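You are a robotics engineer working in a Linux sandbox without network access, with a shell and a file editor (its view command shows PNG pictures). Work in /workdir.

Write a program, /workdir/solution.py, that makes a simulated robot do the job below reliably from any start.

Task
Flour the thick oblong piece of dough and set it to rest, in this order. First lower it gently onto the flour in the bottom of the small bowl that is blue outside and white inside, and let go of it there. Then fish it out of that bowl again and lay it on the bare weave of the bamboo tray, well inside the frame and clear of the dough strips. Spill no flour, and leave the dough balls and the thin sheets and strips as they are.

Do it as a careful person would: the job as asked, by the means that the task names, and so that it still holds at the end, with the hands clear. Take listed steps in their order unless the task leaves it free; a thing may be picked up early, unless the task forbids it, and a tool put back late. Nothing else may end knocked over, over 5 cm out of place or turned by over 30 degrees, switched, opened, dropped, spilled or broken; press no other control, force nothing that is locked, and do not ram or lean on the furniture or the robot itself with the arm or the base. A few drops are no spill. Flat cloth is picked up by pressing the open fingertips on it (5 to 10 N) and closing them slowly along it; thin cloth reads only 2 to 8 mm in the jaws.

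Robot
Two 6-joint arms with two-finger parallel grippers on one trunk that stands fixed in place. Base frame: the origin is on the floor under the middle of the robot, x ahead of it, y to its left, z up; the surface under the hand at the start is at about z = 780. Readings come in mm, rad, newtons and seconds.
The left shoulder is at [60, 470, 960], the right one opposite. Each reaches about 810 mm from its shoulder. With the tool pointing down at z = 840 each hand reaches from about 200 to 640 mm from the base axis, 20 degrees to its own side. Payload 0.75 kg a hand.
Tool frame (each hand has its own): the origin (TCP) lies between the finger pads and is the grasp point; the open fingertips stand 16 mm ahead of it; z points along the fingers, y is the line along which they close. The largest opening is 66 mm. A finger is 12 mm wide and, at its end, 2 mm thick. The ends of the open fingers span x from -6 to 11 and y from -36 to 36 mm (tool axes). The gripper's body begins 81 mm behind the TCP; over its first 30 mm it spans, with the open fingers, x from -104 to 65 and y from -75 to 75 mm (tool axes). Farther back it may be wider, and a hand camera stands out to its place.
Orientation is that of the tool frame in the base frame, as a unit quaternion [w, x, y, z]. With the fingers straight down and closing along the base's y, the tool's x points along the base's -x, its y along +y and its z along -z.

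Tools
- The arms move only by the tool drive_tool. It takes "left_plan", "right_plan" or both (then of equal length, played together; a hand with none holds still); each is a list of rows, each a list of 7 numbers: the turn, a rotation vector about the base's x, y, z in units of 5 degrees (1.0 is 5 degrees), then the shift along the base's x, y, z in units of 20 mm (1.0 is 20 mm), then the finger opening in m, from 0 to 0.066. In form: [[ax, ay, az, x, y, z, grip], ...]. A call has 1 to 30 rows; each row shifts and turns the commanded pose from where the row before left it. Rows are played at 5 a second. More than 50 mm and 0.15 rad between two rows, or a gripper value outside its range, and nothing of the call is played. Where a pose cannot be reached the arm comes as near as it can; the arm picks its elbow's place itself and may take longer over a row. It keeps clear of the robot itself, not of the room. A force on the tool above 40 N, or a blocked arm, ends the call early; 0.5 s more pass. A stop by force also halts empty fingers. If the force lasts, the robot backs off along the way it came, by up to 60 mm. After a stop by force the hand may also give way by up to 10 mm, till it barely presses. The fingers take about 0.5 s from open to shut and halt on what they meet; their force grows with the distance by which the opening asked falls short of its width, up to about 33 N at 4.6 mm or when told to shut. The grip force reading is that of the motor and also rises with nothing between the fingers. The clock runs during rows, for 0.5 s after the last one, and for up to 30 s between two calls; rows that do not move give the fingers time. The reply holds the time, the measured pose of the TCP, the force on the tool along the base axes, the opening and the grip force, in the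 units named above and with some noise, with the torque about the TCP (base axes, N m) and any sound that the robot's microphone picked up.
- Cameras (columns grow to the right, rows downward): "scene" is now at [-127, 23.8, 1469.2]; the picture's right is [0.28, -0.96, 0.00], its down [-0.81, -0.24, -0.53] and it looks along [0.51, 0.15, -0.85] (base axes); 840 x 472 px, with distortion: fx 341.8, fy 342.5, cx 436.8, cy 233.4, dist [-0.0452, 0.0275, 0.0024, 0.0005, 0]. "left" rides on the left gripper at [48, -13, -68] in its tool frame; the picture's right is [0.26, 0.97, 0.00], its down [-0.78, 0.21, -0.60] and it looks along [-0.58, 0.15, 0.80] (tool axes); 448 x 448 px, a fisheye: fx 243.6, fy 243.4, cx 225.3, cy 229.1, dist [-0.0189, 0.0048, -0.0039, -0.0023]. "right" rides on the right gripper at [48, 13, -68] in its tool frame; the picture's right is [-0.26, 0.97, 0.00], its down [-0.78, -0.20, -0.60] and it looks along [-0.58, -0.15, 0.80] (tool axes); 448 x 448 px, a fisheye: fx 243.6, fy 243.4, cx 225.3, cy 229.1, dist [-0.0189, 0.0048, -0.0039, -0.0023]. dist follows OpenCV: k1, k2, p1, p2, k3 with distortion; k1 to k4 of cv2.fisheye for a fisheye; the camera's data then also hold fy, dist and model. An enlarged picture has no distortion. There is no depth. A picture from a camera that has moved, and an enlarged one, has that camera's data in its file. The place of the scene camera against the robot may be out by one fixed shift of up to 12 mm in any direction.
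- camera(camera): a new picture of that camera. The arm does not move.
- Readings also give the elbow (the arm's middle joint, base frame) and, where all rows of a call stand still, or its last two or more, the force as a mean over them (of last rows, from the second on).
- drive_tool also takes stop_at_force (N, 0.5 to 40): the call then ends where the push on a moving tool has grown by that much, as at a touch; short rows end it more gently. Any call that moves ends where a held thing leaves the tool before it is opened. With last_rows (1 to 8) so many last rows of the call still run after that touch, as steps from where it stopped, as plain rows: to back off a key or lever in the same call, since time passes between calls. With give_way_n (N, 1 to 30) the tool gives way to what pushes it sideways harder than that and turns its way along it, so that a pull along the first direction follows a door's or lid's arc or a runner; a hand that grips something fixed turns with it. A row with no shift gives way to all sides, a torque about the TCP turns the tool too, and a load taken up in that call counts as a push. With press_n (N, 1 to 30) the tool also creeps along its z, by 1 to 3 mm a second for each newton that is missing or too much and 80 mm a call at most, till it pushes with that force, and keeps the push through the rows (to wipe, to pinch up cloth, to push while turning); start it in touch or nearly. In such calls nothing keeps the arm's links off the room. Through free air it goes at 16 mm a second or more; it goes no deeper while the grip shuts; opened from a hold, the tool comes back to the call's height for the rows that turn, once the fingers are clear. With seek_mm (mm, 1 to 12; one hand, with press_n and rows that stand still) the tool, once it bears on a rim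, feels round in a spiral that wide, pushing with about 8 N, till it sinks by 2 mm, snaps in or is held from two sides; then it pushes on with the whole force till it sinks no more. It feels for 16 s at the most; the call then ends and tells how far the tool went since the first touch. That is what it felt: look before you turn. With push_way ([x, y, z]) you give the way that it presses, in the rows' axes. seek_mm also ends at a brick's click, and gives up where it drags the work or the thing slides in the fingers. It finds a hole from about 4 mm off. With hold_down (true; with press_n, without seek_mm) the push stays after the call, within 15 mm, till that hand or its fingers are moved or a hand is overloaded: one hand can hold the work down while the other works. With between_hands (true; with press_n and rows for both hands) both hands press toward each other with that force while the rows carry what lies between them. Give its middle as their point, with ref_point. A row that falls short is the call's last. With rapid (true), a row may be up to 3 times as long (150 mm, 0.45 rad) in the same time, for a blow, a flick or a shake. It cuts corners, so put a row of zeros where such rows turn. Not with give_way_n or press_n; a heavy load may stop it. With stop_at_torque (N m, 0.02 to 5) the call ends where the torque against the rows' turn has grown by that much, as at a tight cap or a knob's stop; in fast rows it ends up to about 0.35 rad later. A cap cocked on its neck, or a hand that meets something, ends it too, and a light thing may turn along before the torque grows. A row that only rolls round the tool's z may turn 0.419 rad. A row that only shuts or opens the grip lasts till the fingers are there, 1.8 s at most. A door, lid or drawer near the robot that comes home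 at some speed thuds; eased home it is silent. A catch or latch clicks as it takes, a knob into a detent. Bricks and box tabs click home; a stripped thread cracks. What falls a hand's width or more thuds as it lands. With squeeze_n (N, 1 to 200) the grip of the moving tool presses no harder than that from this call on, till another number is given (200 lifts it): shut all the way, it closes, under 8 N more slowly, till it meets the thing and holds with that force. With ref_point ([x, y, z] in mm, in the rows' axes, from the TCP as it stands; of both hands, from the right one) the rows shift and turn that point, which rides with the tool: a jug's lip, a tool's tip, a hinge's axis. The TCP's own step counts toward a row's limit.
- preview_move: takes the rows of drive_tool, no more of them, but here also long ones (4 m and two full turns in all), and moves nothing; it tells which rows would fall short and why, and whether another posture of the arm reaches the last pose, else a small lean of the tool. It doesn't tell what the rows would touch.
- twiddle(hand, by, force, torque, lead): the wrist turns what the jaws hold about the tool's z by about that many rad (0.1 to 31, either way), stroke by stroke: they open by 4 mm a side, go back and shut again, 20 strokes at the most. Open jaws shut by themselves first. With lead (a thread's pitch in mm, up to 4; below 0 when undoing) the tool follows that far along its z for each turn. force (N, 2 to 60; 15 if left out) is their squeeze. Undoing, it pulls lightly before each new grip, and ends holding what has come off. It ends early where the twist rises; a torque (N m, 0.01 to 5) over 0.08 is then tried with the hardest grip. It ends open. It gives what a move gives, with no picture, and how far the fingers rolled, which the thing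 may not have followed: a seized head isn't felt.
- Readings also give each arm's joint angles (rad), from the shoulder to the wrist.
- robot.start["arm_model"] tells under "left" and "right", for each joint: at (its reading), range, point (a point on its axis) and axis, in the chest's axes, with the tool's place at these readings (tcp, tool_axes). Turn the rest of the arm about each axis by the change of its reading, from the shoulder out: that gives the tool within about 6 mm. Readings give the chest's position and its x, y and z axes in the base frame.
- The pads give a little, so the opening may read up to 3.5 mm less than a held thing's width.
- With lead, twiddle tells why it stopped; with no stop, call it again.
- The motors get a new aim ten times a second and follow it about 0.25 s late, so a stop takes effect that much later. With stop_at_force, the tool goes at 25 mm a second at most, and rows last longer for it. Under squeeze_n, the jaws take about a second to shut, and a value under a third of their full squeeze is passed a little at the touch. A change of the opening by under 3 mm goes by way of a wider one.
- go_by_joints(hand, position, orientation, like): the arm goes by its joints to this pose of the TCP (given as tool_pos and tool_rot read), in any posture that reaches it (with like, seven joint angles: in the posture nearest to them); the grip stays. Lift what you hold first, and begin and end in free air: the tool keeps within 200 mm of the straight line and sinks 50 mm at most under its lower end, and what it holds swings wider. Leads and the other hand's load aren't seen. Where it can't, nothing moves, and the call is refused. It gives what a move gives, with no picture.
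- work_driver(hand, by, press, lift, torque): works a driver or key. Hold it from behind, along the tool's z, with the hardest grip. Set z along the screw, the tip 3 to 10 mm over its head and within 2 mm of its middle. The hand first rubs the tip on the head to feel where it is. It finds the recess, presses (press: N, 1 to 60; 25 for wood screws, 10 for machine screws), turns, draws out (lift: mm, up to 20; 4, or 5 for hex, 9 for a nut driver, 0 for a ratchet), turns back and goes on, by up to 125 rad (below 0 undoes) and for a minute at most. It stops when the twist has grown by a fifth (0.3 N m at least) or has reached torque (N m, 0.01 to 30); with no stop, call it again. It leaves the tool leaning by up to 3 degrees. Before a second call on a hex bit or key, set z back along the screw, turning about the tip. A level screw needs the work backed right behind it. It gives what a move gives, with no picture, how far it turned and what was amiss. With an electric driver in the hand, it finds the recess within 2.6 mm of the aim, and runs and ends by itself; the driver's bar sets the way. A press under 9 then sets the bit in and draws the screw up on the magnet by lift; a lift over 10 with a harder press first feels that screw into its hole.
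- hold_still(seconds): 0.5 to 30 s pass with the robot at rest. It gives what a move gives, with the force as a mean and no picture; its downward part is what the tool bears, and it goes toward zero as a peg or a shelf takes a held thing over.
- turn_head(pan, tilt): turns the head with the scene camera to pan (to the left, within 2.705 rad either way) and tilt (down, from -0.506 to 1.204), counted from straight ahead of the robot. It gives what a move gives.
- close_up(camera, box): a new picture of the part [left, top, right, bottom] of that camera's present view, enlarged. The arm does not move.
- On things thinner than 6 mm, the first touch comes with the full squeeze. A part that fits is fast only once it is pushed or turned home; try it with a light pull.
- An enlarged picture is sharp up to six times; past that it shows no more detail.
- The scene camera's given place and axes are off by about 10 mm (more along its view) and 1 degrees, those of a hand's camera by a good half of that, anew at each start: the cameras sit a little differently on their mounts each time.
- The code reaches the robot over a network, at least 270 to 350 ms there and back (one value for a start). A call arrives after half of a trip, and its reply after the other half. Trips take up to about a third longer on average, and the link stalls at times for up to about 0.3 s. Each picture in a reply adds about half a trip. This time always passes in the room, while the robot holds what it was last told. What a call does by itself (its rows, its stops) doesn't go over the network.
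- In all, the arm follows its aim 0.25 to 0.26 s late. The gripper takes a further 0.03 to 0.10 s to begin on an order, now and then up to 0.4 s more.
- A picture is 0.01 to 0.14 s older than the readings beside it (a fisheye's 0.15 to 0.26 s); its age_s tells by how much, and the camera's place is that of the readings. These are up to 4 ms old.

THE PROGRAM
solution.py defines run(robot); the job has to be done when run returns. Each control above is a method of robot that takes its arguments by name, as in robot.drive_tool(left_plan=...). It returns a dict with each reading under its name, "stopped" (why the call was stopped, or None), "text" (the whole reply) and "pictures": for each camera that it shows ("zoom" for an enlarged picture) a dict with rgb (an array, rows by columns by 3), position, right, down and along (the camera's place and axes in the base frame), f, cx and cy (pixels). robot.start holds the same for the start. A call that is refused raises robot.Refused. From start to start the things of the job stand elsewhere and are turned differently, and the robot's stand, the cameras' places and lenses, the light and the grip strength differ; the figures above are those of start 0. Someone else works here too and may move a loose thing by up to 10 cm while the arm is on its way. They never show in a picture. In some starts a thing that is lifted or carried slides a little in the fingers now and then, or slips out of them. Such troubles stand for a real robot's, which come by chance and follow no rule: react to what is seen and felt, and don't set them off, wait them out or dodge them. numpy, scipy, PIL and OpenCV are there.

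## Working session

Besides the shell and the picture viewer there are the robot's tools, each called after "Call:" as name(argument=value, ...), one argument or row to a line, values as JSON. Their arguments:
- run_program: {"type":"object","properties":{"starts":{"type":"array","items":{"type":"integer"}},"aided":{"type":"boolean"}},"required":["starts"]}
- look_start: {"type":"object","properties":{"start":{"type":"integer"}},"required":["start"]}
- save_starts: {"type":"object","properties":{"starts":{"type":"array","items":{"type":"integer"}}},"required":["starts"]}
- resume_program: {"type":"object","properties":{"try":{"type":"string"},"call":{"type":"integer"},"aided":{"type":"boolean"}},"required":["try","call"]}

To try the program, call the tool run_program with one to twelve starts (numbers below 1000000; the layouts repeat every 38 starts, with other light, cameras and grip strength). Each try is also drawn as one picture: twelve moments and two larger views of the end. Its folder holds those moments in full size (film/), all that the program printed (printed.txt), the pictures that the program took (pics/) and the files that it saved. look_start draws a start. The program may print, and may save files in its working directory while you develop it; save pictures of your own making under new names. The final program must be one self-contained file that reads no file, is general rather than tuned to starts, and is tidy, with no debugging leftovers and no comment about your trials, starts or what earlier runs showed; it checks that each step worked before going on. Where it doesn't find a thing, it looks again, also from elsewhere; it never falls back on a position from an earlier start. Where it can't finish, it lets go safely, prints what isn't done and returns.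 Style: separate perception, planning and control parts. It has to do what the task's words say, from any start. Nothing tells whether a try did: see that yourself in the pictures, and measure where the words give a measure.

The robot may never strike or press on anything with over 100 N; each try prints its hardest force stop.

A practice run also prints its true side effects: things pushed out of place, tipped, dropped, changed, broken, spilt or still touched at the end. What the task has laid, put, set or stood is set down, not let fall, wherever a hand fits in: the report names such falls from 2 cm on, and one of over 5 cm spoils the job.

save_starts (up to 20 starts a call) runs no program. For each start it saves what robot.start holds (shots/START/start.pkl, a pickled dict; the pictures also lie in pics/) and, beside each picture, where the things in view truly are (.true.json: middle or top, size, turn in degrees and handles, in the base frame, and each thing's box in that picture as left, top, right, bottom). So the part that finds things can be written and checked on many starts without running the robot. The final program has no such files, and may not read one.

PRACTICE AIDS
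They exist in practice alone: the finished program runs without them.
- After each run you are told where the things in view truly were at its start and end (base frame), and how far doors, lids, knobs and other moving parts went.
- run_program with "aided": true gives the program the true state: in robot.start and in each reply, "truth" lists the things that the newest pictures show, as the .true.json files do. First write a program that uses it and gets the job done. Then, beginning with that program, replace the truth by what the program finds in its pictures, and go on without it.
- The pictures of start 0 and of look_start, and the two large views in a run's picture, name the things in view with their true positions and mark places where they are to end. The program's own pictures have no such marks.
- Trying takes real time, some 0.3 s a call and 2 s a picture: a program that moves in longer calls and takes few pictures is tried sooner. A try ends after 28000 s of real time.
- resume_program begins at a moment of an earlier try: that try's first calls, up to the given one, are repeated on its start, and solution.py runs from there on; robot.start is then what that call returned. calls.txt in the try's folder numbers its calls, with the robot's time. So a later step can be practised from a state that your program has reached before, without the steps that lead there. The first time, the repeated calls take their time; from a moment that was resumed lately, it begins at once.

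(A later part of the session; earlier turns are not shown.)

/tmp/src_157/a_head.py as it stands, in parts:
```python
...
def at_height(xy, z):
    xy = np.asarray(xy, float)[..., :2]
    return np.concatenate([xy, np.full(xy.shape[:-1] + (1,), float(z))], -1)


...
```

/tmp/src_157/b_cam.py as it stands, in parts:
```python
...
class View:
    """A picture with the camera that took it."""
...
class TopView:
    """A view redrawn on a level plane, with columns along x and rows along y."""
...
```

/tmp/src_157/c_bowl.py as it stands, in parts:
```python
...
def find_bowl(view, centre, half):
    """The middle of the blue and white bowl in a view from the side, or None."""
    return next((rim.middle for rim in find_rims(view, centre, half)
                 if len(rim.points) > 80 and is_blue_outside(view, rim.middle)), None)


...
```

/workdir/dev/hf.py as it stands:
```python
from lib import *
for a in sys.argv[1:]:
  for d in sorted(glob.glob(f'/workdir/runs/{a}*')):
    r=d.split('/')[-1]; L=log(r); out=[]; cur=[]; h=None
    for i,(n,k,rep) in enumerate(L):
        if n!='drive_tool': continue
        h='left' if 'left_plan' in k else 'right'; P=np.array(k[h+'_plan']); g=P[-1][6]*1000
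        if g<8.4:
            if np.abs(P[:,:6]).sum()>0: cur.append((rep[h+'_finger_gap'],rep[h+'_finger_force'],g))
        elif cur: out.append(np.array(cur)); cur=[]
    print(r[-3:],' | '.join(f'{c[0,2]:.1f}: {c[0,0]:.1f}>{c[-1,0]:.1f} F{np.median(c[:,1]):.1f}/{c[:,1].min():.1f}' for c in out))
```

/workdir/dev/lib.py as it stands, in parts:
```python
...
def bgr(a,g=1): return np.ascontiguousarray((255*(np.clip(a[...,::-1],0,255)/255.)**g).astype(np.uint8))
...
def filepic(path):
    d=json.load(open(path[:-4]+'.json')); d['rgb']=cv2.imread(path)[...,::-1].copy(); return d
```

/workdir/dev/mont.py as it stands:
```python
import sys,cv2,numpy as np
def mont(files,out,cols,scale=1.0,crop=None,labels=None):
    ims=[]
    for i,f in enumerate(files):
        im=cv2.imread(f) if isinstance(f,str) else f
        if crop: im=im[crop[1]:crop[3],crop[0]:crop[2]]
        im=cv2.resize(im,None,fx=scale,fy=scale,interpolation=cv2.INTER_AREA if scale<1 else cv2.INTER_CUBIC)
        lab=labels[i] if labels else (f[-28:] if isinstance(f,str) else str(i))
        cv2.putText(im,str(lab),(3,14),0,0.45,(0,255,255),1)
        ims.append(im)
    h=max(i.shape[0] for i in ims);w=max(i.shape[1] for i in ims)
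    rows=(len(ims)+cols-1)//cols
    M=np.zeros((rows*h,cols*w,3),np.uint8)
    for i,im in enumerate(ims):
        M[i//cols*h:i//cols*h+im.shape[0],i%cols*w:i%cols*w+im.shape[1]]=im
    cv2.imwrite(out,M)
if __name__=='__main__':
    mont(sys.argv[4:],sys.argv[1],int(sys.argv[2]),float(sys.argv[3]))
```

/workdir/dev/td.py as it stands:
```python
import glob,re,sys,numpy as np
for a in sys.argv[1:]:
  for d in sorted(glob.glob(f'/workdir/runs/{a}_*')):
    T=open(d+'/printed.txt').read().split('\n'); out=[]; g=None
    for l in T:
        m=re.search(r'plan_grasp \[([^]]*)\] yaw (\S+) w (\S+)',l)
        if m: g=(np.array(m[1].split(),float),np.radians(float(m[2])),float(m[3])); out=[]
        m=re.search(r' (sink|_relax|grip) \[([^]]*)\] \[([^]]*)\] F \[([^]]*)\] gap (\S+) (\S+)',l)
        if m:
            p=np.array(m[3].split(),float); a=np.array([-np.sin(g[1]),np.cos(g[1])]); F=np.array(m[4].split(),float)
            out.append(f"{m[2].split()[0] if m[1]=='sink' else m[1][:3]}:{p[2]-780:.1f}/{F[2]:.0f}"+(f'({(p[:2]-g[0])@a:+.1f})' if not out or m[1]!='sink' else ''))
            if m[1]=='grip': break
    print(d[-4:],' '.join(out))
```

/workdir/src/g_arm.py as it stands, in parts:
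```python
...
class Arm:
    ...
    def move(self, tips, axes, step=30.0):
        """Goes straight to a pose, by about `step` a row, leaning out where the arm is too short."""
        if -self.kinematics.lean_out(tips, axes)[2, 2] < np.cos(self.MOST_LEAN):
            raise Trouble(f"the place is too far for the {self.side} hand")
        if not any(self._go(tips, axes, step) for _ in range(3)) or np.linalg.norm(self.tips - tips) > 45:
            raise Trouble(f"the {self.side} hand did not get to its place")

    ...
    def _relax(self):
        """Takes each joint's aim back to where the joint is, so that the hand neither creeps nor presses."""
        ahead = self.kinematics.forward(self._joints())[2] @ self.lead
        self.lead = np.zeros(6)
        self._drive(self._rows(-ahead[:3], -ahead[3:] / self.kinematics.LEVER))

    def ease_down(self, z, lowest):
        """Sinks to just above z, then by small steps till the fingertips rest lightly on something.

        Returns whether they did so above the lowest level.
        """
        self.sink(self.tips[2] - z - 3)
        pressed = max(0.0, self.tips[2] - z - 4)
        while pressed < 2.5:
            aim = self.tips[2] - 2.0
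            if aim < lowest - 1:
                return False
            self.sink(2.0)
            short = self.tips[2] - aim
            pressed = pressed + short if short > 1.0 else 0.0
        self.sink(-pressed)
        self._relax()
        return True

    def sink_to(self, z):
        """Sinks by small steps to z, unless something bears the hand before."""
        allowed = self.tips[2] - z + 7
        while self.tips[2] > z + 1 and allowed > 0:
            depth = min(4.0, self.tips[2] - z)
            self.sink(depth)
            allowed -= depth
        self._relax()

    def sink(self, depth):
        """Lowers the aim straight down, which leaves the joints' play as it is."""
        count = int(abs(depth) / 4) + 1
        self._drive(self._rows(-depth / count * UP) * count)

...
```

```bash
cd /workdir; cp -r src /tmp/src_165; python - <<'E'
p='/workdir/src/g_arm.py'; s=open(p).read()
old=s[s.index('    def ease_down'):s.index('    def sink_to')]
new='''    def ease_down(self, z, lowest):
        """Goes to just above z, then down by small steps till two in a row stall, and rests lightly there.

        Returns whether that happened above the lowest level.
        """
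        tips, axes = self.pose
        self.move(at_height(tips, z + 4), axes, 4.0)
        pressed = 0.0
        while pressed < 3:
            aim = self.tips[2] - 2.0
            if aim < lowest - 1:
                return False
            self.sink(2.0)
            short = self.tips[2] - aim
            pressed = pressed + short if short > 1.5 else 0.0
        self.sink(-pressed)
        self._relax()
        return True

'''
open(p,'w').write(s.replace(old,new))
E
dev/build.sh; cat dev/wrap.py | head -50; cd dev; timeout 500 python mock.py "none slip1" 2>&1 | tail -8
```

```text
1448 solution.py

# ---------------- dev wrapper ----------------
from copy import copy
import pickle, traceback, time as _time
np.set_printoptions(precision=1,suppress=True,linewidth=200)
_log=[]; _seen={}
_call=Link.call
def _c(self,name,**k):
    r=_call(self,name,**k); _log.append((name,k,r))
    if r.get('stopped'): print('   STOP',r['stopped'][:90])
    if 'ound' in r.get('text','') or 'thud' in r.get('text',''): print('   SOUND',[l for l in r['text'].split('\n') if 'ound' in l or 'thud' in l])
    if r.get('pictures'): print(f'[{len(_log)-1}] pic',list(r['pictures']))
    for t in r.get('truth') or []:
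        if t['name'] in('flattened dough piece','cereal bowl','bamboo tray') and (t['name'] not in _seen or np.linalg.norm(np.array(t['centre'])-_seen[t['name']])>1.5):
            _seen[t['name']]=np.array(t['centre']); print('      TRUE',t['name'],t['centre'],t.get('top_z',''))
    return r
Link.call=_c
_move=Arm.move
def _m(self,tips,axes,step=30.):
    q0=self._joints(); l0=self.lead.copy(); goal=list(self._path(tips,axes,step))[-1]
    try: _move(self,tips,axes,step)
    finally:
        q1=self._joints(); _log[-1][2]['dbg']=dict(side=self.side,q0=q0,l0=l0,q1=q1,l1=self.lead.copy(),qg=self.kinematics.inverse(*goal,q1))
        p,R=self.pose; h,t=split_axes(R)
        print(f'[{len(_log)-1}] t{self.link.readings["t"]:.0f}',self.side[0],p,'err',p-tips,'rot',np.degrees(rotation_vector(R@axes.T)),f'hd {np.degrees(h):.0f} lean {np.degrees(np.linalg.norm(t)):.0f}','F',self._reading('force').round(),'gap',self._reading('finger_gap'),self._reading('finger_force'))
Arm.move=_m
def _wrapf(name,fmt):
    f=globals()[name]
    def g(*a,**k):
        r=f(*a,**k); print('   ',name,fmt(r,a)); return r
    globals()[name]=g
_wrapf('plan_grasp',lambda r,a:f'{r.place} yaw {np.degrees(r.yaw):.0f} w {r.width:.1f} mid {middle_of(a[0][0])} area {cv2.contourArea(a[0][0].astype(np.float32)):.0f}')
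_wrapf('fit_hand_error',lambda r,a:f'{np.degrees(r[0].tilt)} {r[0].lift[2]:.1f} bowl {r[1]} misfit {r[2]:.2f} mount {a[0].error}')
_wrapf('see_bowl',lambda r,a:r)
def _wrapm(name):
    f=getattr(Arm,name)
    def g(self,*a,**k):
        f(self,*a,**k); print(f'[{len(_log)-1}] t{self.link.readings["t"]:.0f}',name,np.array(a,float),self.tips,'F',self._reading('force').round(),'gap',self._reading('finger_gap'),self._reading('finger_force'))
    setattr(Arm,name,g)
_wrapf('find_spot',lambda r,a:None if r is None else r-a[2]);_wrapm('pinch');_wrapm('_relax');_wrapm('sink');_wrapm('grip');_wrapm('let_go')
for _n in('tray_site','relay_site','detour','lies_as_before','site_at'): _wrapf(_n,lambda r,a:r)
_wrapf('yaw_for',lambda r,a:round(np.degrees(r)))
_fd=find_dough; _tops=[]
def find_dough(top,*a):
    r=_fd(top,*a); t=copy(top); t.rgb=np.clip(t.rgb+.5,0,255).astype(np.uint8); d=dict(t.__dict__); d.pop('xy'); _tops.append((len(_log)-1,d,a,r and r[0])); return r
_fb=find_dough_in_bowl
def find_dough_in_bowl(view,bowl):
    r=_fb(view,bowl); t=TopView(view,bowl,74.,802.,1.); t.rgb=np.clip(t.rgb+.5,0,255).astype(np.uint8); d=dict(t.__dict__); d.pop('xy'); _tops.append((len(_log)-1,d,'bowl',r and r[0])); return r
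_view=Arm.view
def _v(self,shot,*a):
  picked right [0.6 0.5 5.2]
  EVENT slip1
  released at [ 349. -104.  868.] fall 88 bowl off 200
  picked right [0.6 0.8 4.4]
  released at [300.  88. 801.] fall 12 bowl off 2
  picked left [ 1.3  2.9 12.9]
  released at [624. 385. 786.] fall -3 bowl off 438
Looking again, since the right hand has lost the dough. | Done: the floured dough rests on the tray's bare weave. | 132 | calls
```

Call:
run_program(
  starts=[1101,1058,323,370,1039,1035,1126,1127,1128,1135,1139,1140],
)

```text
start 1101: the program ran to its end; ended at 260 s after 145 calls; force stops 0; side effects: none; picture: runs/171_start1101/film.png
truly, at the start (base frame, mm): flattened dough piece middle [477.0, -215.0, 784.0]; cereal bowl middle [394.0, 103.0, 814.0], turned -168.0 degrees; bamboo tray middle [780.0, 422.0, 796.0], turned -90.0 degrees; floury dough bowl middle [658.0, 58.0, 827.0], turned -90.0 degrees; dough lump middle [666.0, 74.0, 827.0]; purple spatula middle [572.0, -296.0, 784.0], turned -151.0 degrees
truly, at the end (base frame, mm): flattened dough piece middle [680.0, 465.0, 799.0]; cereal bowl middle [394.0, 103.0, 814.0], turned -168.0 degrees; bamboo tray middle [780.0, 422.0, 796.0], turned -90.0 degrees; pasta machine crank middle [553.0, -495.0, 871.0], turned to -0.0 degrees (shut 0.0, open 360.0); left wide noodle roller middle [613.0, -600.0, 887.0], turned to 0.0 degrees (shut 0.0, open 360.0); right wide noodle roller middle [612.0, -617.0, 887.0], turned to 0.0 degrees (shut 0.0, open 360.0); left fine noodle roller middle [611.0, -635.0, 887.0], turned to 0.0 degrees (shut 0.0, open 360.0); plain roller middle [616.0, -548.0, 880.0], turned to -0.0 degrees (shut 0.0, open 360.0); right fine noodle roller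 middle [610.0, -652.0, 887.0], turned to 0.0 degrees (shut 0.0, open 360.0)
truly, parts that move: pasta machine crank turns from 0 (shut) to 360 (open) degrees: -0 at the start, -0 to -0 on the way, -0 at the end; right wide noodle roller turns from 0 (shut) to 360 (open) degrees: 0 at the start, 0 to 0 on the way, 0 at the end; plain roller turns from 0 (shut) to 360 (open) degrees: -0 at the start, -0 to -0 on the way, -0 at the end; right fine noodle roller turns from 0 (shut) to 360 (open) degrees: 0 at the start, 0 to 0 on the way, 0 at the end; thickness dial turns from 0 (shut) to 270 (open) degrees: 45 at the start, 45 to 45 on the way, 45 at the end; left wide noodle roller turns from 0 (shut) to 360 (open) degrees: 0 at the start, 0 to 0 on the way, 0 at the end; left fine noodle roller turns from 0 (shut) to 360 (open) degrees: 0 at the start, 0 to 0 on the way, 0 at the end

start 1058: the program ran to its end; ended at 217 s after 114 calls; force stops 0; side effects: none; picture: runs/171_start1058/film.png
truly, at the start (base frame, mm): flattened dough piece middle [427.0, -215.0, 784.0]; cereal bowl middle [290.0, 100.0, 814.0], turned -100.0 degrees; bamboo tray middle [755.0, 444.0, 796.0], turned -90.0 degrees; floury dough bowl middle [608.0, 58.0, 827.0], turned -90.0 degrees; dough lump middle [616.0, 74.0, 827.0]
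truly, at the end (base frame, mm): flattened dough piece middle [681.0, 479.0, 797.0]; cereal bowl middle [290.0, 100.0, 814.0], turned -100.0 degrees; bamboo tray middle [755.0, 444.0, 796.0], turned -90.0 degrees; pasta machine crank middle [503.0, -495.0, 871.0], turned to -0.0 degrees (shut 0.0, open 360.0); left wide noodle roller middle [563.0, -600.0, 887.0], turned to 0.0 degrees (shut 0.0, open 360.0); right wide noodle roller middle [562.0, -617.0, 887.0], turned to 0.0 degrees (shut 0.0, open 360.0); plain roller middle [566.0, -548.0, 880.0], turned to -0.0 degrees (shut 0.0, open 360.0); left fine noodle roller middle [561.0, -635.0, 887.0], turned to 0.0 degrees (shut 0.0, open 360.0); right fine noodle roller middle [560.0, -652.0, 887.0], turned to 0.0 degrees (shut 0.0, open 360.0); thickness dial middle [668.0, -536.0, 880.0], turned to 45.0 degrees (shut 0.0, open 270.0)
truly, parts that move: pasta machine crank turns from 0 (shut) to 360 (open) degrees: -0 at the start, -0 to -0 on the way, -0 at the end; left wide noodle roller turns from 0 (shut) to 360 (open) degrees: 0 at the start, 0 to 0 on the way, 0 at the end; right wide noodle roller turns from 0 (shut) to 360 (open) degrees: 0 at the start, 0 to 0 on the way, 0 at the end; plain roller turns from 0 (shut) to 360 (open) degrees: -0 at the start, -0 to -0 on the way, -0 at the end; right fine noodle roller turns from 0 (shut) to 360 (open) degrees: 0 at the start, 0 to 0 on the way, 0 at the end; thickness dial turns from 0 (shut) to 270 (open) degrees: 45 at the start, 45 to 45 on the way, 45 at the end; left fine noodle roller turns from 0 (shut) to 360 (open) degrees: 0 at the start, 0 to 0 on the way, 0 at the end

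start 323: the program ran to its end; ended at 272 s after 152 calls; force stops 0; side effects: none; picture: runs/171_start323/film.png
truly, at the start (base frame, mm): flattened dough piece middle [477.0, -265.0, 784.0]; cereal bowl middle [436.0, -109.0, 814.0], turned -1.0 degrees; bamboo tray middle [780.0, 372.0, 796.0], turned -90.0 degrees; floury dough bowl middle [658.0, 8.0, 827.0], turned -90.0 degrees; dough lump middle [666.0, 24.0, 827.0]
truly, at the end (base frame, mm): flattened dough piece middle [687.0, 441.0, 797.0]; cereal bowl middle [436.0, -109.0, 814.0], turned -1.0 degrees; bamboo tray middle [780.0, 372.0, 796.0], turned -90.0 degrees; pasta machine crank middle [553.0, -545.0, 871.0], turned to -0.0 degrees (shut 0.0, open 360.0); plain roller middle [616.0, -598.0, 880.0], turned to -0.0 degrees (shut 0.0, open 360.0); left wide noodle roller middle [613.0, -650.0, 887.0], turned to 0.0 degrees (shut 0.0, open 360.0); right wide noodle roller middle [612.0, -667.0, 887.0], turned to 0.0 degrees (shut 0.0, open 360.0); left fine noodle roller middle [611.0, -685.0, 887.0], turned to 0.0 degrees (shut 0.0, open 360.0); right fine noodle roller middle [610.0, -702.0, 887.0], turned to 0.0 degrees (shut 0.0, open 360.0)
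truly, parts that move: pasta machine crank turns from 0 (shut) to 360 (open) degrees: -0 at the start, -0 to -0 on the way, -0 at the end; plain roller turns from 0 (shut) to 360 (open) degrees: -0 at the start, -0 to -0 on the way, -0 at the end; right wide noodle roller turns from 0 (shut) to 360 (open) degrees: 0 at the start, 0 to 0 on the way, 0 at the end; right fine noodle roller turns from 0 (shut) to 360 (open) degrees: 0 at the start, 0 to 0 on the way, 0 at the end; thickness dial turns from 0 (shut) to 270 (open) degrees: 45 at the start, 45 to 45 on the way, 45 at the end; kitchen scale tare button slides from 0 (shut) to 2 (open) mm: -0 at the start, -0 to -0 on the way, -0 at the end; left wide noodle roller turns from 0 (shut) to 360 (open) degrees: 0 at the start, 0 to 0 on the way, 0 at the end; left fine noodle roller turns from 0 (shut) to 360 (open) degrees: 0 at the start, 0 to 0 on the way, 0 at the end

start 370: the program ran to its end; ended at 198 s after 111 calls; force stops 0; side effects: none; picture: runs/171_start370/film.png
truly, at the start (base frame, mm): flattened dough piece middle [477.0, -215.0, 784.0]; cereal bowl middle [356.0, -31.0, 814.0], turned -36.0 degrees; bamboo tray middle [738.0, 454.0, 796.0], turned 83.0 degrees
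truly, at the end (base frame, mm): flattened dough piece middle [611.0, 390.0, 799.0]; cereal bowl middle [356.0, -31.0, 814.0], turned -36.0 degrees; bamboo tray middle [738.0, 454.0, 796.0], turned 83.0 degrees; pasta machine crank middle [553.0, -495.0, 871.0], turned to -0.0 degrees (shut 0.0, open 360.0); left wide noodle roller middle [613.0, -599.0, 887.0], turned to 0.0 degrees (shut 0.0, open 360.0); right wide noodle roller middle [612.0, -616.0, 887.0], turned to 0.0 degrees (shut 0.0, open 360.0); plain roller middle [616.0, -548.0, 880.0], turned to -0.0 degrees (shut 0.0, open 360.0); left fine noodle roller middle [611.0, -635.0, 887.0], turned to 0.0 degrees (shut 0.0, open 360.0); right fine noodle roller middle [610.0, -652.0, 887.0], turned to 0.0 degrees (shut 0.0, open 360.0); rested dough strip middle [615.0, 573.0, 791.0], its own corners [[687.0, 550.0, 790.0], [690.0, 576.0, 790.0], [543.0, 596.0, 790.0], [540.0, 570.0, 790.0]], 100% lying open; rested dough strip middle [609.0, 498.0, 791.0], its own corners [[685.0, 472.0, 790.0], [689.0, 499.0, 791.0], [533.0, 522.0, 791.0], [529.0, 496.0, 791.0]], 100% lying open; rested dough strip middle [625.0, 534.0, 791.0], its own corners [[711.0, 508.0, 790.0], [714.0, 539.0, 791.0], [539.0, 559.0, 791.0], [535.0, 528.0, 791.0]], 100% lying open; rested dough strip middle [631.0, 610.0, 791.0], its own corners [[710.0, 581.0, 791.0], [714.0, 610.0, 791.0], [551.0, 637.0, 790.0], [547.0, 609.0, 791.0]], 100% lying open; thickness dial middle [718.0, -536.0, 880.0], turned to 45.0 degrees (shut 0.0, open 270.0)
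truly, parts that move: pasta machine crank turns from 0 (shut) to 360 (open) degrees: -0 at the start, -0 to -0 on the way, -0 at the end; left wide noodle roller turns from 0 (shut) to 360 (open) degrees: 0 at the start, 0 to 0 on the way, 0 at the end; right wide noodle roller turns from 0 (shut) to 360 (open) degrees: 0 at the start, 0 to 0 on the way, 0 at the end; plain roller turns from 0 (shut) to 360 (open) degrees: -0 at the start, -0 to -0 on the way, -0 at the end; right fine noodle roller turns from 0 (shut) to 360 (open) degrees: 0 at the start, 0 to 0 on the way, 0 at the end; thickness dial turns from 0 (shut) to 270 (open) degrees: 45 at the start, 45 to 45 on the way, 45 at the end; left fine noodle roller turns from 0 (shut) to 360 (open) degrees: 0 at the start, 0 to 0 on the way, 0 at the end

start 1039: the program ran to its end; ended at 205 s after 112 calls; force stops 0; side effects: none; picture: runs/171_start1039/film.png
truly, at the start (base frame, mm): flattened dough piece middle [477.0, -265.0, 784.0]; cereal bowl middle [412.0, -47.0, 814.0], turned 131.0 degrees; bamboo tray middle [780.0, 373.0, 796.0], turned -90.0 degrees; floury dough bowl middle [658.0, 8.0, 827.0], turned -90.0 degrees; dough lump middle [666.0, 24.0, 827.0]; purple spatula middle [572.0, -346.0, 784.0], turned -151.0 degrees
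truly, at the end (base frame, mm): flattened dough piece middle [693.0, 456.0, 797.0]; cereal bowl middle [412.0, -47.0, 814.0], turned 131.0 degrees; bamboo tray middle [780.0, 373.0, 796.0], turned -90.0 degrees; pasta machine crank middle [553.0, -545.0, 871.0], turned to -0.0 degrees (shut 0.0, open 360.0); plain roller middle [616.0, -598.0, 880.0], turned to -0.0 degrees (shut 0.0, open 360.0); left wide noodle roller middle [613.0, -649.0, 887.0], turned to 0.0 degrees (shut 0.0, open 360.0); right wide noodle roller middle [612.0, -666.0, 887.0], turned to 0.0 degrees (shut 0.0, open 360.0); left fine noodle roller middle [611.0, -685.0, 887.0], turned to 0.0 degrees (shut 0.0, open 360.0); right fine noodle roller middle [610.0, -702.0, 887.0], turned to 0.0 degrees (shut 0.0, open 360.0)
truly, parts that move: pasta machine crank turns from 0 (shut) to 360 (open) degrees: -0 at the start, -0 to -0 on the way, -0 at the end; plain roller turns from 0 (shut) to 360 (open) degrees: -0 at the start, -0 to -0 on the way, -0 at the end; right wide noodle roller turns from 0 (shut) to 360 (open) degrees: 0 at the start, 0 to 0 on the way, 0 at the end; right fine noodle roller turns from 0 (shut) to 360 (open) degrees: 0 at the start, 0 to 0 on the way, 0 at the end; thickness dial turns from 0 (shut) to 270 (open) degrees: 45 at the start, 45 to 45 on the way, 45 at the end; kitchen scale tare button slides from 0 (shut) to 2 (open) mm: -0 at the start, -0 to -0 on the way, -0 at the end; left wide noodle roller turns from 0 (shut) to 360 (open) degrees: 0 at the start, 0 to 0 on the way, 0 at the end; left fine noodle roller turns from 0 (shut) to 360 (open) degrees: 0 at the start, 0 to 0 on the way, 0 at the end

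start 1035: the program ran to its end; ended at 205 s after 113 calls; force stops 0; side effects: none; picture: runs/171_start1035/film.png
truly, at the start (base frame, mm): flattened dough piece middle [427.0, -265.0, 784.0]; cereal bowl middle [322.0, 58.0, 814.0], turned -89.0 degrees; bamboo tray middle [730.0, 373.0, 796.0], turned -90.0 degrees; floury dough bowl middle [608.0, 8.0, 827.0], turned -90.0 degrees; dough lump middle [616.0, 24.0, 827.0]; purple spatula middle [522.0, -346.0, 784.0], turned -151.0 degrees
truly, at the end (base frame, mm): flattened dough piece middle [657.0, 400.0, 796.0]; cereal bowl middle [322.0, 58.0, 814.0], turned -89.0 degrees; bamboo tray middle [730.0, 373.0, 796.0], turned -90.0 degrees; pasta machine crank middle [503.0, -545.0, 871.0], turned to -0.0 degrees (shut 0.0, open 360.0); plain roller middle [566.0, -598.0, 880.0], turned to -0.0 degrees (shut 0.0, open 360.0); left wide noodle roller middle [563.0, -649.0, 887.0], turned to 0.0 degrees (shut 0.0, open 360.0); right wide noodle roller middle [562.0, -666.0, 887.0], turned to 0.0 degrees (shut 0.0, open 360.0); left fine noodle roller middle [561.0, -685.0, 887.0], turned to 0.0 degrees (shut 0.0, open 360.0); right fine noodle roller middle [560.0, -702.0, 887.0], turned to 0.0 degrees (shut 0.0, open 360.0); thickness dial middle [668.0, -586.0, 880.0], turned to 45.0 degrees (shut 0.0, open 270.0); purple spatula middle [522.0, -346.0, 784.0], turned -151.0 degrees
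truly, parts that move: pasta machine crank turns from 0 (shut) to 360 (open) degrees: -0 at the start, -0 to -0 on the way, -0 at the end; thickness dial turns from 0 (shut) to 270 (open) degrees: 45 at the start, 45 to 45 on the way, 45 at the end; plain roller turns from 0 (shut) to 360 (open) degrees: -0 at the start, -0 to -0 on the way, -0 at the end; right wide noodle roller turns from 0 (shut) to 360 (open) degrees: 0 at the start, 0 to 0 on the way, 0 at the end; right fine noodle roller turns from 0 (shut) to 360 (open) degrees: 0 at the start, 0 to 0 on the way, 0 at the end; left wide noodle roller turns from 0 (shut) to 360 (open) degrees: 0 at the start, 0 to 0 on the way, 0 at the end; left fine noodle roller turns from 0 (shut) to 360 (open) degrees: 0 at the start, 0 to 0 on the way, 0 at the end

start 1126: the program ran to its end; ended at 256 s after 145 calls; force stops 0; side effects: none; picture: runs/171_start1126/film.png
truly, at the start (base frame, mm): flattened dough piece middle [427.0, -215.0, 784.0]; cereal bowl middle [376.0, 146.0, 814.0], turned -96.0 degrees; bamboo tray middle [730.0, 422.0, 796.0], turned -90.0 degrees; floury dough bowl middle [608.0, 58.0, 827.0], turned -90.0 degrees; dough lump middle [616.0, 74.0, 827.0]; purple spatula middle [522.0, -296.0, 784.0], turned -151.0 degrees
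truly, at the end (base frame, mm): flattened dough piece middle [672.0, 456.0, 796.0]; cereal bowl middle [376.0, 146.0, 814.0], turned -96.0 degrees; bamboo tray middle [730.0, 422.0, 796.0], turned -90.0 degrees; pasta machine crank middle [503.0, -495.0, 871.0], turned to -0.0 degrees (shut 0.0, open 360.0); left wide noodle roller middle [563.0, -600.0, 887.0], turned to 0.0 degrees (shut 0.0, open 360.0); right wide noodle roller middle [562.0, -617.0, 887.0], turned to 0.0 degrees (shut 0.0, open 360.0); plain roller middle [566.0, -548.0, 880.0], turned to -0.0 degrees (shut 0.0, open 360.0); left fine noodle roller middle [561.0, -635.0, 887.0], turned to 0.0 degrees (shut 0.0, open 360.0); right fine noodle roller middle [560.0, -652.0, 887.0], turned to 0.0 degrees (shut 0.0, open 360.0); thickness dial middle [668.0, -536.0, 880.0], turned to 45.0 degrees (shut 0.0, open 270.0)
truly, parts that move: pasta machine crank turns from 0 (shut) to 360 (open) degrees: -0 at the start, -0 to -0 on the way, -0 at the end; right wide noodle roller turns from 0 (shut) to 360 (open) degrees: 0 at the start, 0 to 0 on the way, 0 at the end; plain roller turns from 0 (shut) to 360 (open) degrees: -0 at the start, -0 to -0 on the way, -0 at the end; left wide noodle roller turns from 0 (shut) to 360 (open) degrees: 0 at the start, 0 to 0 on the way, 0 at the end; right fine noodle roller turns from 0 (shut) to 360 (open) degrees: 0 at the start, 0 to 0 on the way, 0 at the end; thickness dial turns from 0 (shut) to 270 (open) degrees: 45 at the start, 45 to 45 on the way, 45 at the end; left fine noodle roller turns from 0 (shut) to 360 (open) degrees: 0 at the start, 0 to 0 on the way, 0 at the end

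start 1127: the program ran to its end; ended at 252 s after 150 calls; force stops 0; side effects: none; picture: runs/171_start1127/film.png
truly, at the start (base frame, mm): flattened dough piece middle [427.0, -215.0, 784.0]; cereal bowl middle [347.0, 143.0, 814.0], turned -83.0 degrees; bamboo tray middle [683.0, 469.0, 796.0], turned -89.0 degrees; floury dough bowl middle [608.0, 58.0, 827.0], turned -90.0 degrees; dough lump middle [616.0, 74.0, 827.0]
truly, at the end (base frame, mm): flattened dough piece middle [624.0, 518.0, 797.0]; cereal bowl middle [347.0, 143.0, 814.0], turned -83.0 degrees; bamboo tray middle [683.0, 469.0, 796.0], turned -89.0 degrees; pasta machine crank middle [503.0, -495.0, 871.0], turned to -0.0 degrees (shut 0.0, open 360.0); left wide noodle roller middle [563.0, -599.0, 887.0], turned to 0.0 degrees (shut 0.0, open 360.0); right wide noodle roller middle [562.0, -616.0, 887.0], turned to 0.0 degrees (shut 0.0, open 360.0); left fine noodle roller middle [561.0, -635.0, 887.0], turned to 0.0 degrees (shut 0.0, open 360.0); plain roller middle [566.0, -548.0, 880.0], turned to -0.0 degrees (shut 0.0, open 360.0); right fine noodle roller middle [560.0, -652.0, 887.0], turned to 0.0 degrees (shut 0.0, open 360.0); thickness dial middle [668.0, -536.0, 880.0], turned to 45.0 degrees (shut 0.0, open 270.0)
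truly, parts that move: pasta machine crank turns from 0 (shut) to 360 (open) degrees: -0 at the start, -0 to -0 on the way, -0 at the end; right wide noodle roller turns from 0 (shut) to 360 (open) degrees: 0 at the start, 0 to 0 on the way, 0 at the end; plain roller turns from 0 (shut) to 360 (open) degrees: -0 at the start, -0 to -0 on the way, -0 at the end; right fine noodle roller turns from 0 (shut) to 360 (open) degrees: 0 at the start, 0 to 0 on the way, 0 at the end; thickness dial turns from 0 (shut) to 270 (open) degrees: 45 at the start, 45 to 45 on the way, 45 at the end; left wide noodle roller turns from 0 (shut) to 360 (open) degrees: 0 at the start, 0 to 0 on the way, 0 at the end; left fine noodle roller turns from 0 (shut) to 360 (open) degrees: 0 at the start, 0 to 0 on the way, 0 at the end

start 1128: the program ran to its end; ended at 269 s after 153 calls; force stops 0; side effects: none; picture: runs/171_start1128/film.png
truly, at the start (base frame, mm): flattened dough piece middle [427.0, -215.0, 784.0]; cereal bowl middle [366.0, 116.0, 814.0], turned -90.0 degrees; bamboo tray middle [748.0, 445.0, 796.0], turned -92.0 degrees; floury dough bowl middle [608.0, 58.0, 827.0], turned -90.0 degrees; dough lump middle [616.0, 74.0, 827.0]; purple spatula middle [522.0, -296.0, 784.0], turned -151.0 degrees
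truly, at the end (base frame, mm): flattened dough piece middle [670.0, 441.0, 797.0]; cereal bowl middle [366.0, 116.0, 814.0], turned -90.0 degrees; bamboo tray middle [748.0, 445.0, 796.0], turned -92.0 degrees; pasta machine crank middle [503.0, -495.0, 871.0], turned to -0.0 degrees (shut 0.0, open 360.0); left wide noodle roller middle [563.0, -600.0, 887.0], turned to 0.0 degrees (shut 0.0, open 360.0); right wide noodle roller middle [562.0, -617.0, 887.0], turned to 0.0 degrees (shut 0.0, open 360.0); plain roller middle [566.0, -548.0, 880.0], turned to -0.0 degrees (shut 0.0, open 360.0); left fine noodle roller middle [561.0, -635.0, 887.0], turned to 0.0 degrees (shut 0.0, open 360.0); right fine noodle roller middle [560.0, -652.0, 887.0], turned to 0.0 degrees (shut 0.0, open 360.0); thickness dial middle [668.0, -536.0, 880.0], turned to 45.0 degrees (shut 0.0, open 270.0)
truly, parts that move: pasta machine crank turns from 0 (shut) to 360 (open) degrees: -0 at the start, -0 to -0 on the way, -0 at the end; right wide noodle roller turns from 0 (shut) to 360 (open) degrees: 0 at the start, 0 to 0 on the way, 0 at the end; plain roller turns from 0 (shut) to 360 (open) degrees: -0 at the start, -0 to -0 on the way, -0 at the end; right fine noodle roller turns from 0 (shut) to 360 (open) degrees: 0 at the start, 0 to 0 on the way, 0 at the end; thickness dial turns from 0 (shut) to 270 (open) degrees: 45 at the start, 45 to 45 on the way, 45 at the end; left wide noodle roller turns from 0 (shut) to 360 (open) degrees: 0 at the start, 0 to 0 on the way, 0 at the end; left fine noodle roller turns from 0 (shut) to 360 (open) degrees: 0 at the start, 0 to 0 on the way, 0 at the end

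start 1135: the program ran to its end; ended at 274 s after 150 calls; force stops 0; side effects: none; picture: runs/171_start1135/film.png
truly, at the start (base frame, mm): flattened dough piece middle [427.0, -215.0, 784.0]; cereal bowl middle [364.0, 120.0, 814.0], turned -69.0 degrees; bamboo tray middle [730.0, 422.0, 796.0], turned -90.0 degrees; dough lump middle [616.0, 74.0, 827.0]; floury dough bowl middle [608.0, 58.0, 827.0], turned -90.0 degrees
truly, at the end (base frame, mm): flattened dough piece middle [660.0, 470.0, 797.0]; cereal bowl middle [364.0, 120.0, 814.0], turned -69.0 degrees; bamboo tray middle [730.0, 422.0, 796.0], turned -90.0 degrees; pasta machine crank middle [503.0, -495.0, 871.0], turned to -0.0 degrees (shut 0.0, open 360.0); left wide noodle roller middle [563.0, -600.0, 887.0], turned to 0.0 degrees (shut 0.0, open 360.0); right wide noodle roller middle [562.0, -617.0, 887.0], turned to 0.0 degrees (shut 0.0, open 360.0); plain roller middle [566.0, -548.0, 880.0], turned to -0.0 degrees (shut 0.0, open 360.0); left fine noodle roller middle [561.0, -635.0, 887.0], turned to 0.0 degrees (shut 0.0, open 360.0); right fine noodle roller middle [560.0, -652.0, 887.0], turned to 0.0 degrees (shut 0.0, open 360.0); thickness dial middle [668.0, -536.0, 880.0], turned to 45.0 degrees (shut 0.0, open 270.0)
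truly, parts that move: pasta machine crank turns from 0 (shut) to 360 (open) degrees: -0 at the start, -0 to -0 on the way, -0 at the end; right wide noodle roller turns from 0 (shut) to 360 (open) degrees: 0 at the start, 0 to 0 on the way, 0 at the end; plain roller turns from 0 (shut) to 360 (open) degrees: -0 at the start, -0 to -0 on the way, -0 at the end; right fine noodle roller turns from 0 (shut) to 360 (open) degrees: 0 at the start, 0 to 0 on the way, 0 at the end; thickness dial turns from 0 (shut) to 270 (open) degrees: 45 at the start, 45 to 45 on the way, 45 at the end; left wide noodle roller turns from 0 (shut) to 360 (open) degrees: 0 at the start, 0 to 0 on the way, 0 at the end; left fine noodle roller turns from 0 (shut) to 360 (open) degrees: 0 at the start, 0 to 0 on the way, 0 at the end

start 1139: the program ran to its end; ended at 264 s after 149 calls; force stops 0; side effects: none; picture: runs/171_start1139/film.png
truly, at the start (base frame, mm): flattened dough piece middle [477.0, -215.0, 784.0]; cereal bowl middle [394.0, 103.0, 814.0], turned -168.0 degrees; bamboo tray middle [780.0, 422.0, 796.0], turned -90.0 degrees; purple spatula middle [572.0, -296.0, 784.0], turned -151.0 degrees; floury dough bowl middle [658.0, 58.0, 827.0], turned -90.0 degrees; dough lump middle [666.0, 74.0, 827.0]
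truly, at the end (base frame, mm): flattened dough piece middle [678.0, 498.0, 798.0]; cereal bowl middle [394.0, 103.0, 814.0], turned -168.0 degrees; bamboo tray middle [780.0, 422.0, 796.0], turned -90.0 degrees; pasta machine crank middle [553.0, -495.0, 871.0], turned to -0.0 degrees (shut 0.0, open 360.0); left wide noodle roller middle [613.0, -600.0, 887.0], turned to 0.0 degrees (shut 0.0, open 360.0); right wide noodle roller middle [612.0, -617.0, 887.0], turned to 0.0 degrees (shut 0.0, open 360.0); left fine noodle roller middle [611.0, -635.0, 887.0], turned to 0.0 degrees (shut 0.0, open 360.0); plain roller middle [616.0, -548.0, 880.0], turned to -0.0 degrees (shut 0.0, open 360.0); right fine noodle roller middle [610.0, -652.0, 887.0], turned to 0.0 degrees (shut 0.0, open 360.0)
truly, parts that move: pasta machine crank turns from 0 (shut) to 360 (open) degrees: -0 at the start, -0 to -0 on the way, -0 at the end; right wide noodle roller turns from 0 (shut) to 360 (open) degrees: 0 at the start, 0 to 0 on the way, 0 at the end; plain roller turns from 0 (shut) to 360 (open) degrees: -0 at the start, -0 to -0 on the way, -0 at the end; left wide noodle roller turns from 0 (shut) to 360 (open) degrees: 0 at the start, 0 to 0 on the way, 0 at the end; right fine noodle roller turns from 0 (shut) to 360 (open) degrees: 0 at the start, 0 to 0 on the way, 0 at the end; thickness dial turns from 0 (shut) to 270 (open) degrees: 45 at the start, 45 to 45 on the way, 45 at the end; left fine noodle roller turns from 0 (shut) to 360 (open) degrees: 0 at the start, 0 to 0 on the way, 0 at the end

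start 1140: the program ran to its end; ended at 273 s after 151 calls; force stops 0; side effects: none; picture: runs/171_start1140/film.png
truly, at the start (base frame, mm): flattened dough piece middle [427.0, -165.0, 784.0]; cereal bowl middle [283.0, 183.0, 814.0], turned -112.0 degrees; bamboo tray middle [730.0, 473.0, 796.0], turned -90.0 degrees; floury dough bowl middle [608.0, 108.0, 827.0], turned -90.0 degrees; dough lump middle [616.0, 124.0, 827.0]; purple spatula middle [522.0, -246.0, 784.0], turned -151.0 degrees
truly, at the end (base frame, mm): flattened dough piece middle [666.0, 500.0, 797.0]; cereal bowl middle [283.0, 183.0, 814.0], turned -112.0 degrees; bamboo tray middle [730.0, 473.0, 796.0], turned -90.0 degrees; pasta machine crank middle [503.0, -445.0, 871.0], turned to -0.0 degrees (shut 0.0, open 360.0); right wide noodle roller middle [562.0, -566.0, 887.0], turned to 0.0 degrees (shut 0.0, open 360.0); left fine noodle roller middle [561.0, -585.0, 887.0], turned to 0.0 degrees (shut 0.0, open 360.0); left wide noodle roller middle [563.0, -549.0, 887.0], turned to 0.0 degrees (shut 0.0, open 360.0); right fine noodle roller middle [560.0, -602.0, 887.0], turned to 0.0 degrees (shut 0.0, open 360.0); plain roller middle [566.0, -498.0, 880.0], turned to -0.0 degrees (shut 0.0, open 360.0); thickness dial middle [668.0, -486.0, 880.0], turned to 45.0 degrees (shut 0.0, open 270.0)
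truly, parts that move: pasta machine crank turns from 0 (shut) to 360 (open) degrees: -0 at the start, -0 to -0 on the way, -0 at the end; right wide noodle roller turns from 0 (shut) to 360 (open) degrees: 0 at the start, 0 to 0 on the way, 0 at the end; left wide noodle roller turns from 0 (shut) to 360 (open) degrees: 0 at the start, 0 to 0 on the way, 0 at the end; right fine noodle roller turns from 0 (shut) to 360 (open) degrees: 0 at the start, 0 to 0 on the way, 0 at the end; plain roller turns from 0 (shut) to 360 (open) degrees: -0 at the start, -0 to -0 on the way, -0 at the end; thickness dial turns from 0 (shut) to 270 (open) degrees: 45 at the start, 45 to 45 on the way, 45 at the end; left fine noodle roller turns from 0 (shut) to 360 (open) degrees: 0 at the start, 0 to 0 on the way, 0 at the end
```

```bash
cd /workdir/dev; cp -r ../src /tmp/src_171; grep -H -E "Looking|Not done|Traceback" ../runs/171_*/printed.txt; python td.py 171; python hf.py 171; cat > bw.py <<'E'
from lib import *
ims=[];lab=[]
for a in sys.argv[1:]:
  for d in sorted(glob.glob(f'/workdir/runs/{a}_*')):
    fs=[f for f in sorted(glob.glob(d+'/pics/*_zoom.png')) if json.load(open(f[:-4]+'.json'))['position'][2]<1200]
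    sc=[f for f in sorted(glob.glob(d+'/pics/*_zoom.png')) if f not in fs]
    im=cv2.resize(cv2.imread(fs[-1]),(220,220),interpolation=cv2.INTER_AREA); col=[]
    for f in (sc[0],sc[-1]):
        v=View(filepic(f)); b=find_bowl(v,TABLE_FRONT,(300.,500.)); t=TopView(v,b,42,790,.6).rgb; col.append(cv2.resize(bgr(t/np.percentile(t,99)*255,2.2),(110,110)))
    ims.append(np.hstack([im,np.vstack(col)])); lab.append(d[-4:])
mont(ims,'/tmp/m.png',4,1,labels=lab)
E
python bw.py 171
```

```text
1035 2.:1.5/7(-0.2) 2.:-0.5/9 2.:-0.6/15 2.:-0.6/16 -3.9:-0.5/11 _re:-0.3/-2(-0.3) gri:0.3/-0(-0.6)
1039 2.:3.4/6(-0.6) 2.:2.2/10 2.:2.1/13 2.:2.1/15 -3.9:2.2/11 _re:2.2/-1(-0.4) gri:3.0/0(-0.2)
1058 2.:3.7/16(+3.6) 2.:3.7/19 -4.:3.7/12 _re:3.7/5(+3.7) gri:3.2/2(+5.3)
1101 2.:-0.9/6(+3.4) 2.:-2.5/7 2.:-3.2/11 2.:-3.3/14 2.:-3.3/14 -3.9:-3.3/10 _re:-3.0/1(+2.6) gri:-3.3/0(+4.0)
1126 2.:2.4/5(-1.1) 2.:0.5/7 2.:0.4/14 2.:0.3/17 -3.8:0.4/11 _re:1.6/-1(-0.3) gri:2.2/0(-2.5)
1127 2.:3.2/8(-2.5) 2.:3.2/12 2.:3.2/15 -4.:3.2/9 _re:3.0/-2(-2.5) gri:4.1/-0(-3.2)
1128 2.:3.4/7(+1.4) 2.:1.3/6 2.:-1.2/6 2.:-1.9/9 2.:-2.1/13 2.:-2.4/16 -3.5:-2.4/12 _re:-2.2/-1(+1.5) gri:-1.2/-1(-0.5)
1135 2.:1.6/12(+2.0) 2.:1.5/14 2.:1.5/17 -3.9:1.5/12 _re:1.6/2(+2.0) gri:2.1/-2(+0.8)
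1139 2.:1.8/5(+1.7) 2.:-0.3/4 2.:-1.7/4 2.:-3.3/6 2.:-3.6/10 2.:-3.7/13 -3.6:-3.7/10 _re:-3.4/1(+1.2) gri:-3.2/-0(+1.6)
1140 2.:2.6/6(+1.2) 2.:0.2/6 2.:-0.1/9 2.:-0.2/12 -3.6:-0.2/8 _re:0.0/-2(+1.1) gri:1.7/0(+0.7)
t323 2.:0.1/5(+2.6) 2.:0.0/7 2.:-0.1/11 -3.8:0.0/6 _re:0.6/-3(+3.7) gri:1.9/-1(+3.2)
t370 2.:2.7/13(+3.4) 2.:2.6/15 -3.8:2.6/9 _re:2.7/-1(+3.8) gri:3.0/-1(+5.5)
035 8.2: 8.4>8.4 F1.9/1.1 | 4.5: 4.9>4.9 F2.3/2.0
039 8.2: 9.2>9.1 F2.2/1.5 | 4.5: 4.3>4.3 F2.4/1.8
058 8.2: 8.4>8.4 F2.0/1.7 | 4.5: 4.9>5.0 F2.9/2.3
101 8.2: 9.7>9.6 F2.2/2.0 | 7.0: 7.0>7.0 F3.0/2.4 | 4.5: 5.0>5.1 F2.1/1.5
126 8.2: 8.1>8.1 F1.5/0.9 | 7.0: 7.3>7.3 F1.6/1.2 | 4.5: 5.2>5.3 F2.5/2.0
127 8.2: 7.6>7.0 F2.7/2.4 | 7.0: 6.6>6.5 F3.1/2.3 | 4.5: 4.5>4.5 F1.8/1.4
128 8.2: 9.1>9.1 F2.3/1.5 | 7.0: 7.0>6.8 F3.1/2.6 | 4.5: 6.4>6.4 F2.8/2.3
135 8.2: 8.3>8.1 F2.4/2.0 | 7.0: 7.7>7.3 F2.6/2.2 | 4.5: 4.8>4.4 F2.9/2.7
139 8.2: 8.1>8.0 F2.5/2.2 | 7.0: 6.7>6.7 F0.8/0.2 | 4.5: 4.7>4.8 F1.9/1.5
140 8.2: 8.4>8.0 F2.2/1.8 | 7.0: 6.6>6.6 F0.7/0.2 | 4.5: 5.0>5.0 F2.1/1.2
323 8.2: 7.9>7.7 F2.5/1.9 | 4.5: 4.8>5.1 F2.8/2.2 | 4.5: 5.1>5.3 F2.2/1.8
370 8.2: 8.1>8.1 F1.9/1.1 | 4.5: 5.2>5.2 F1.8/1.2
```

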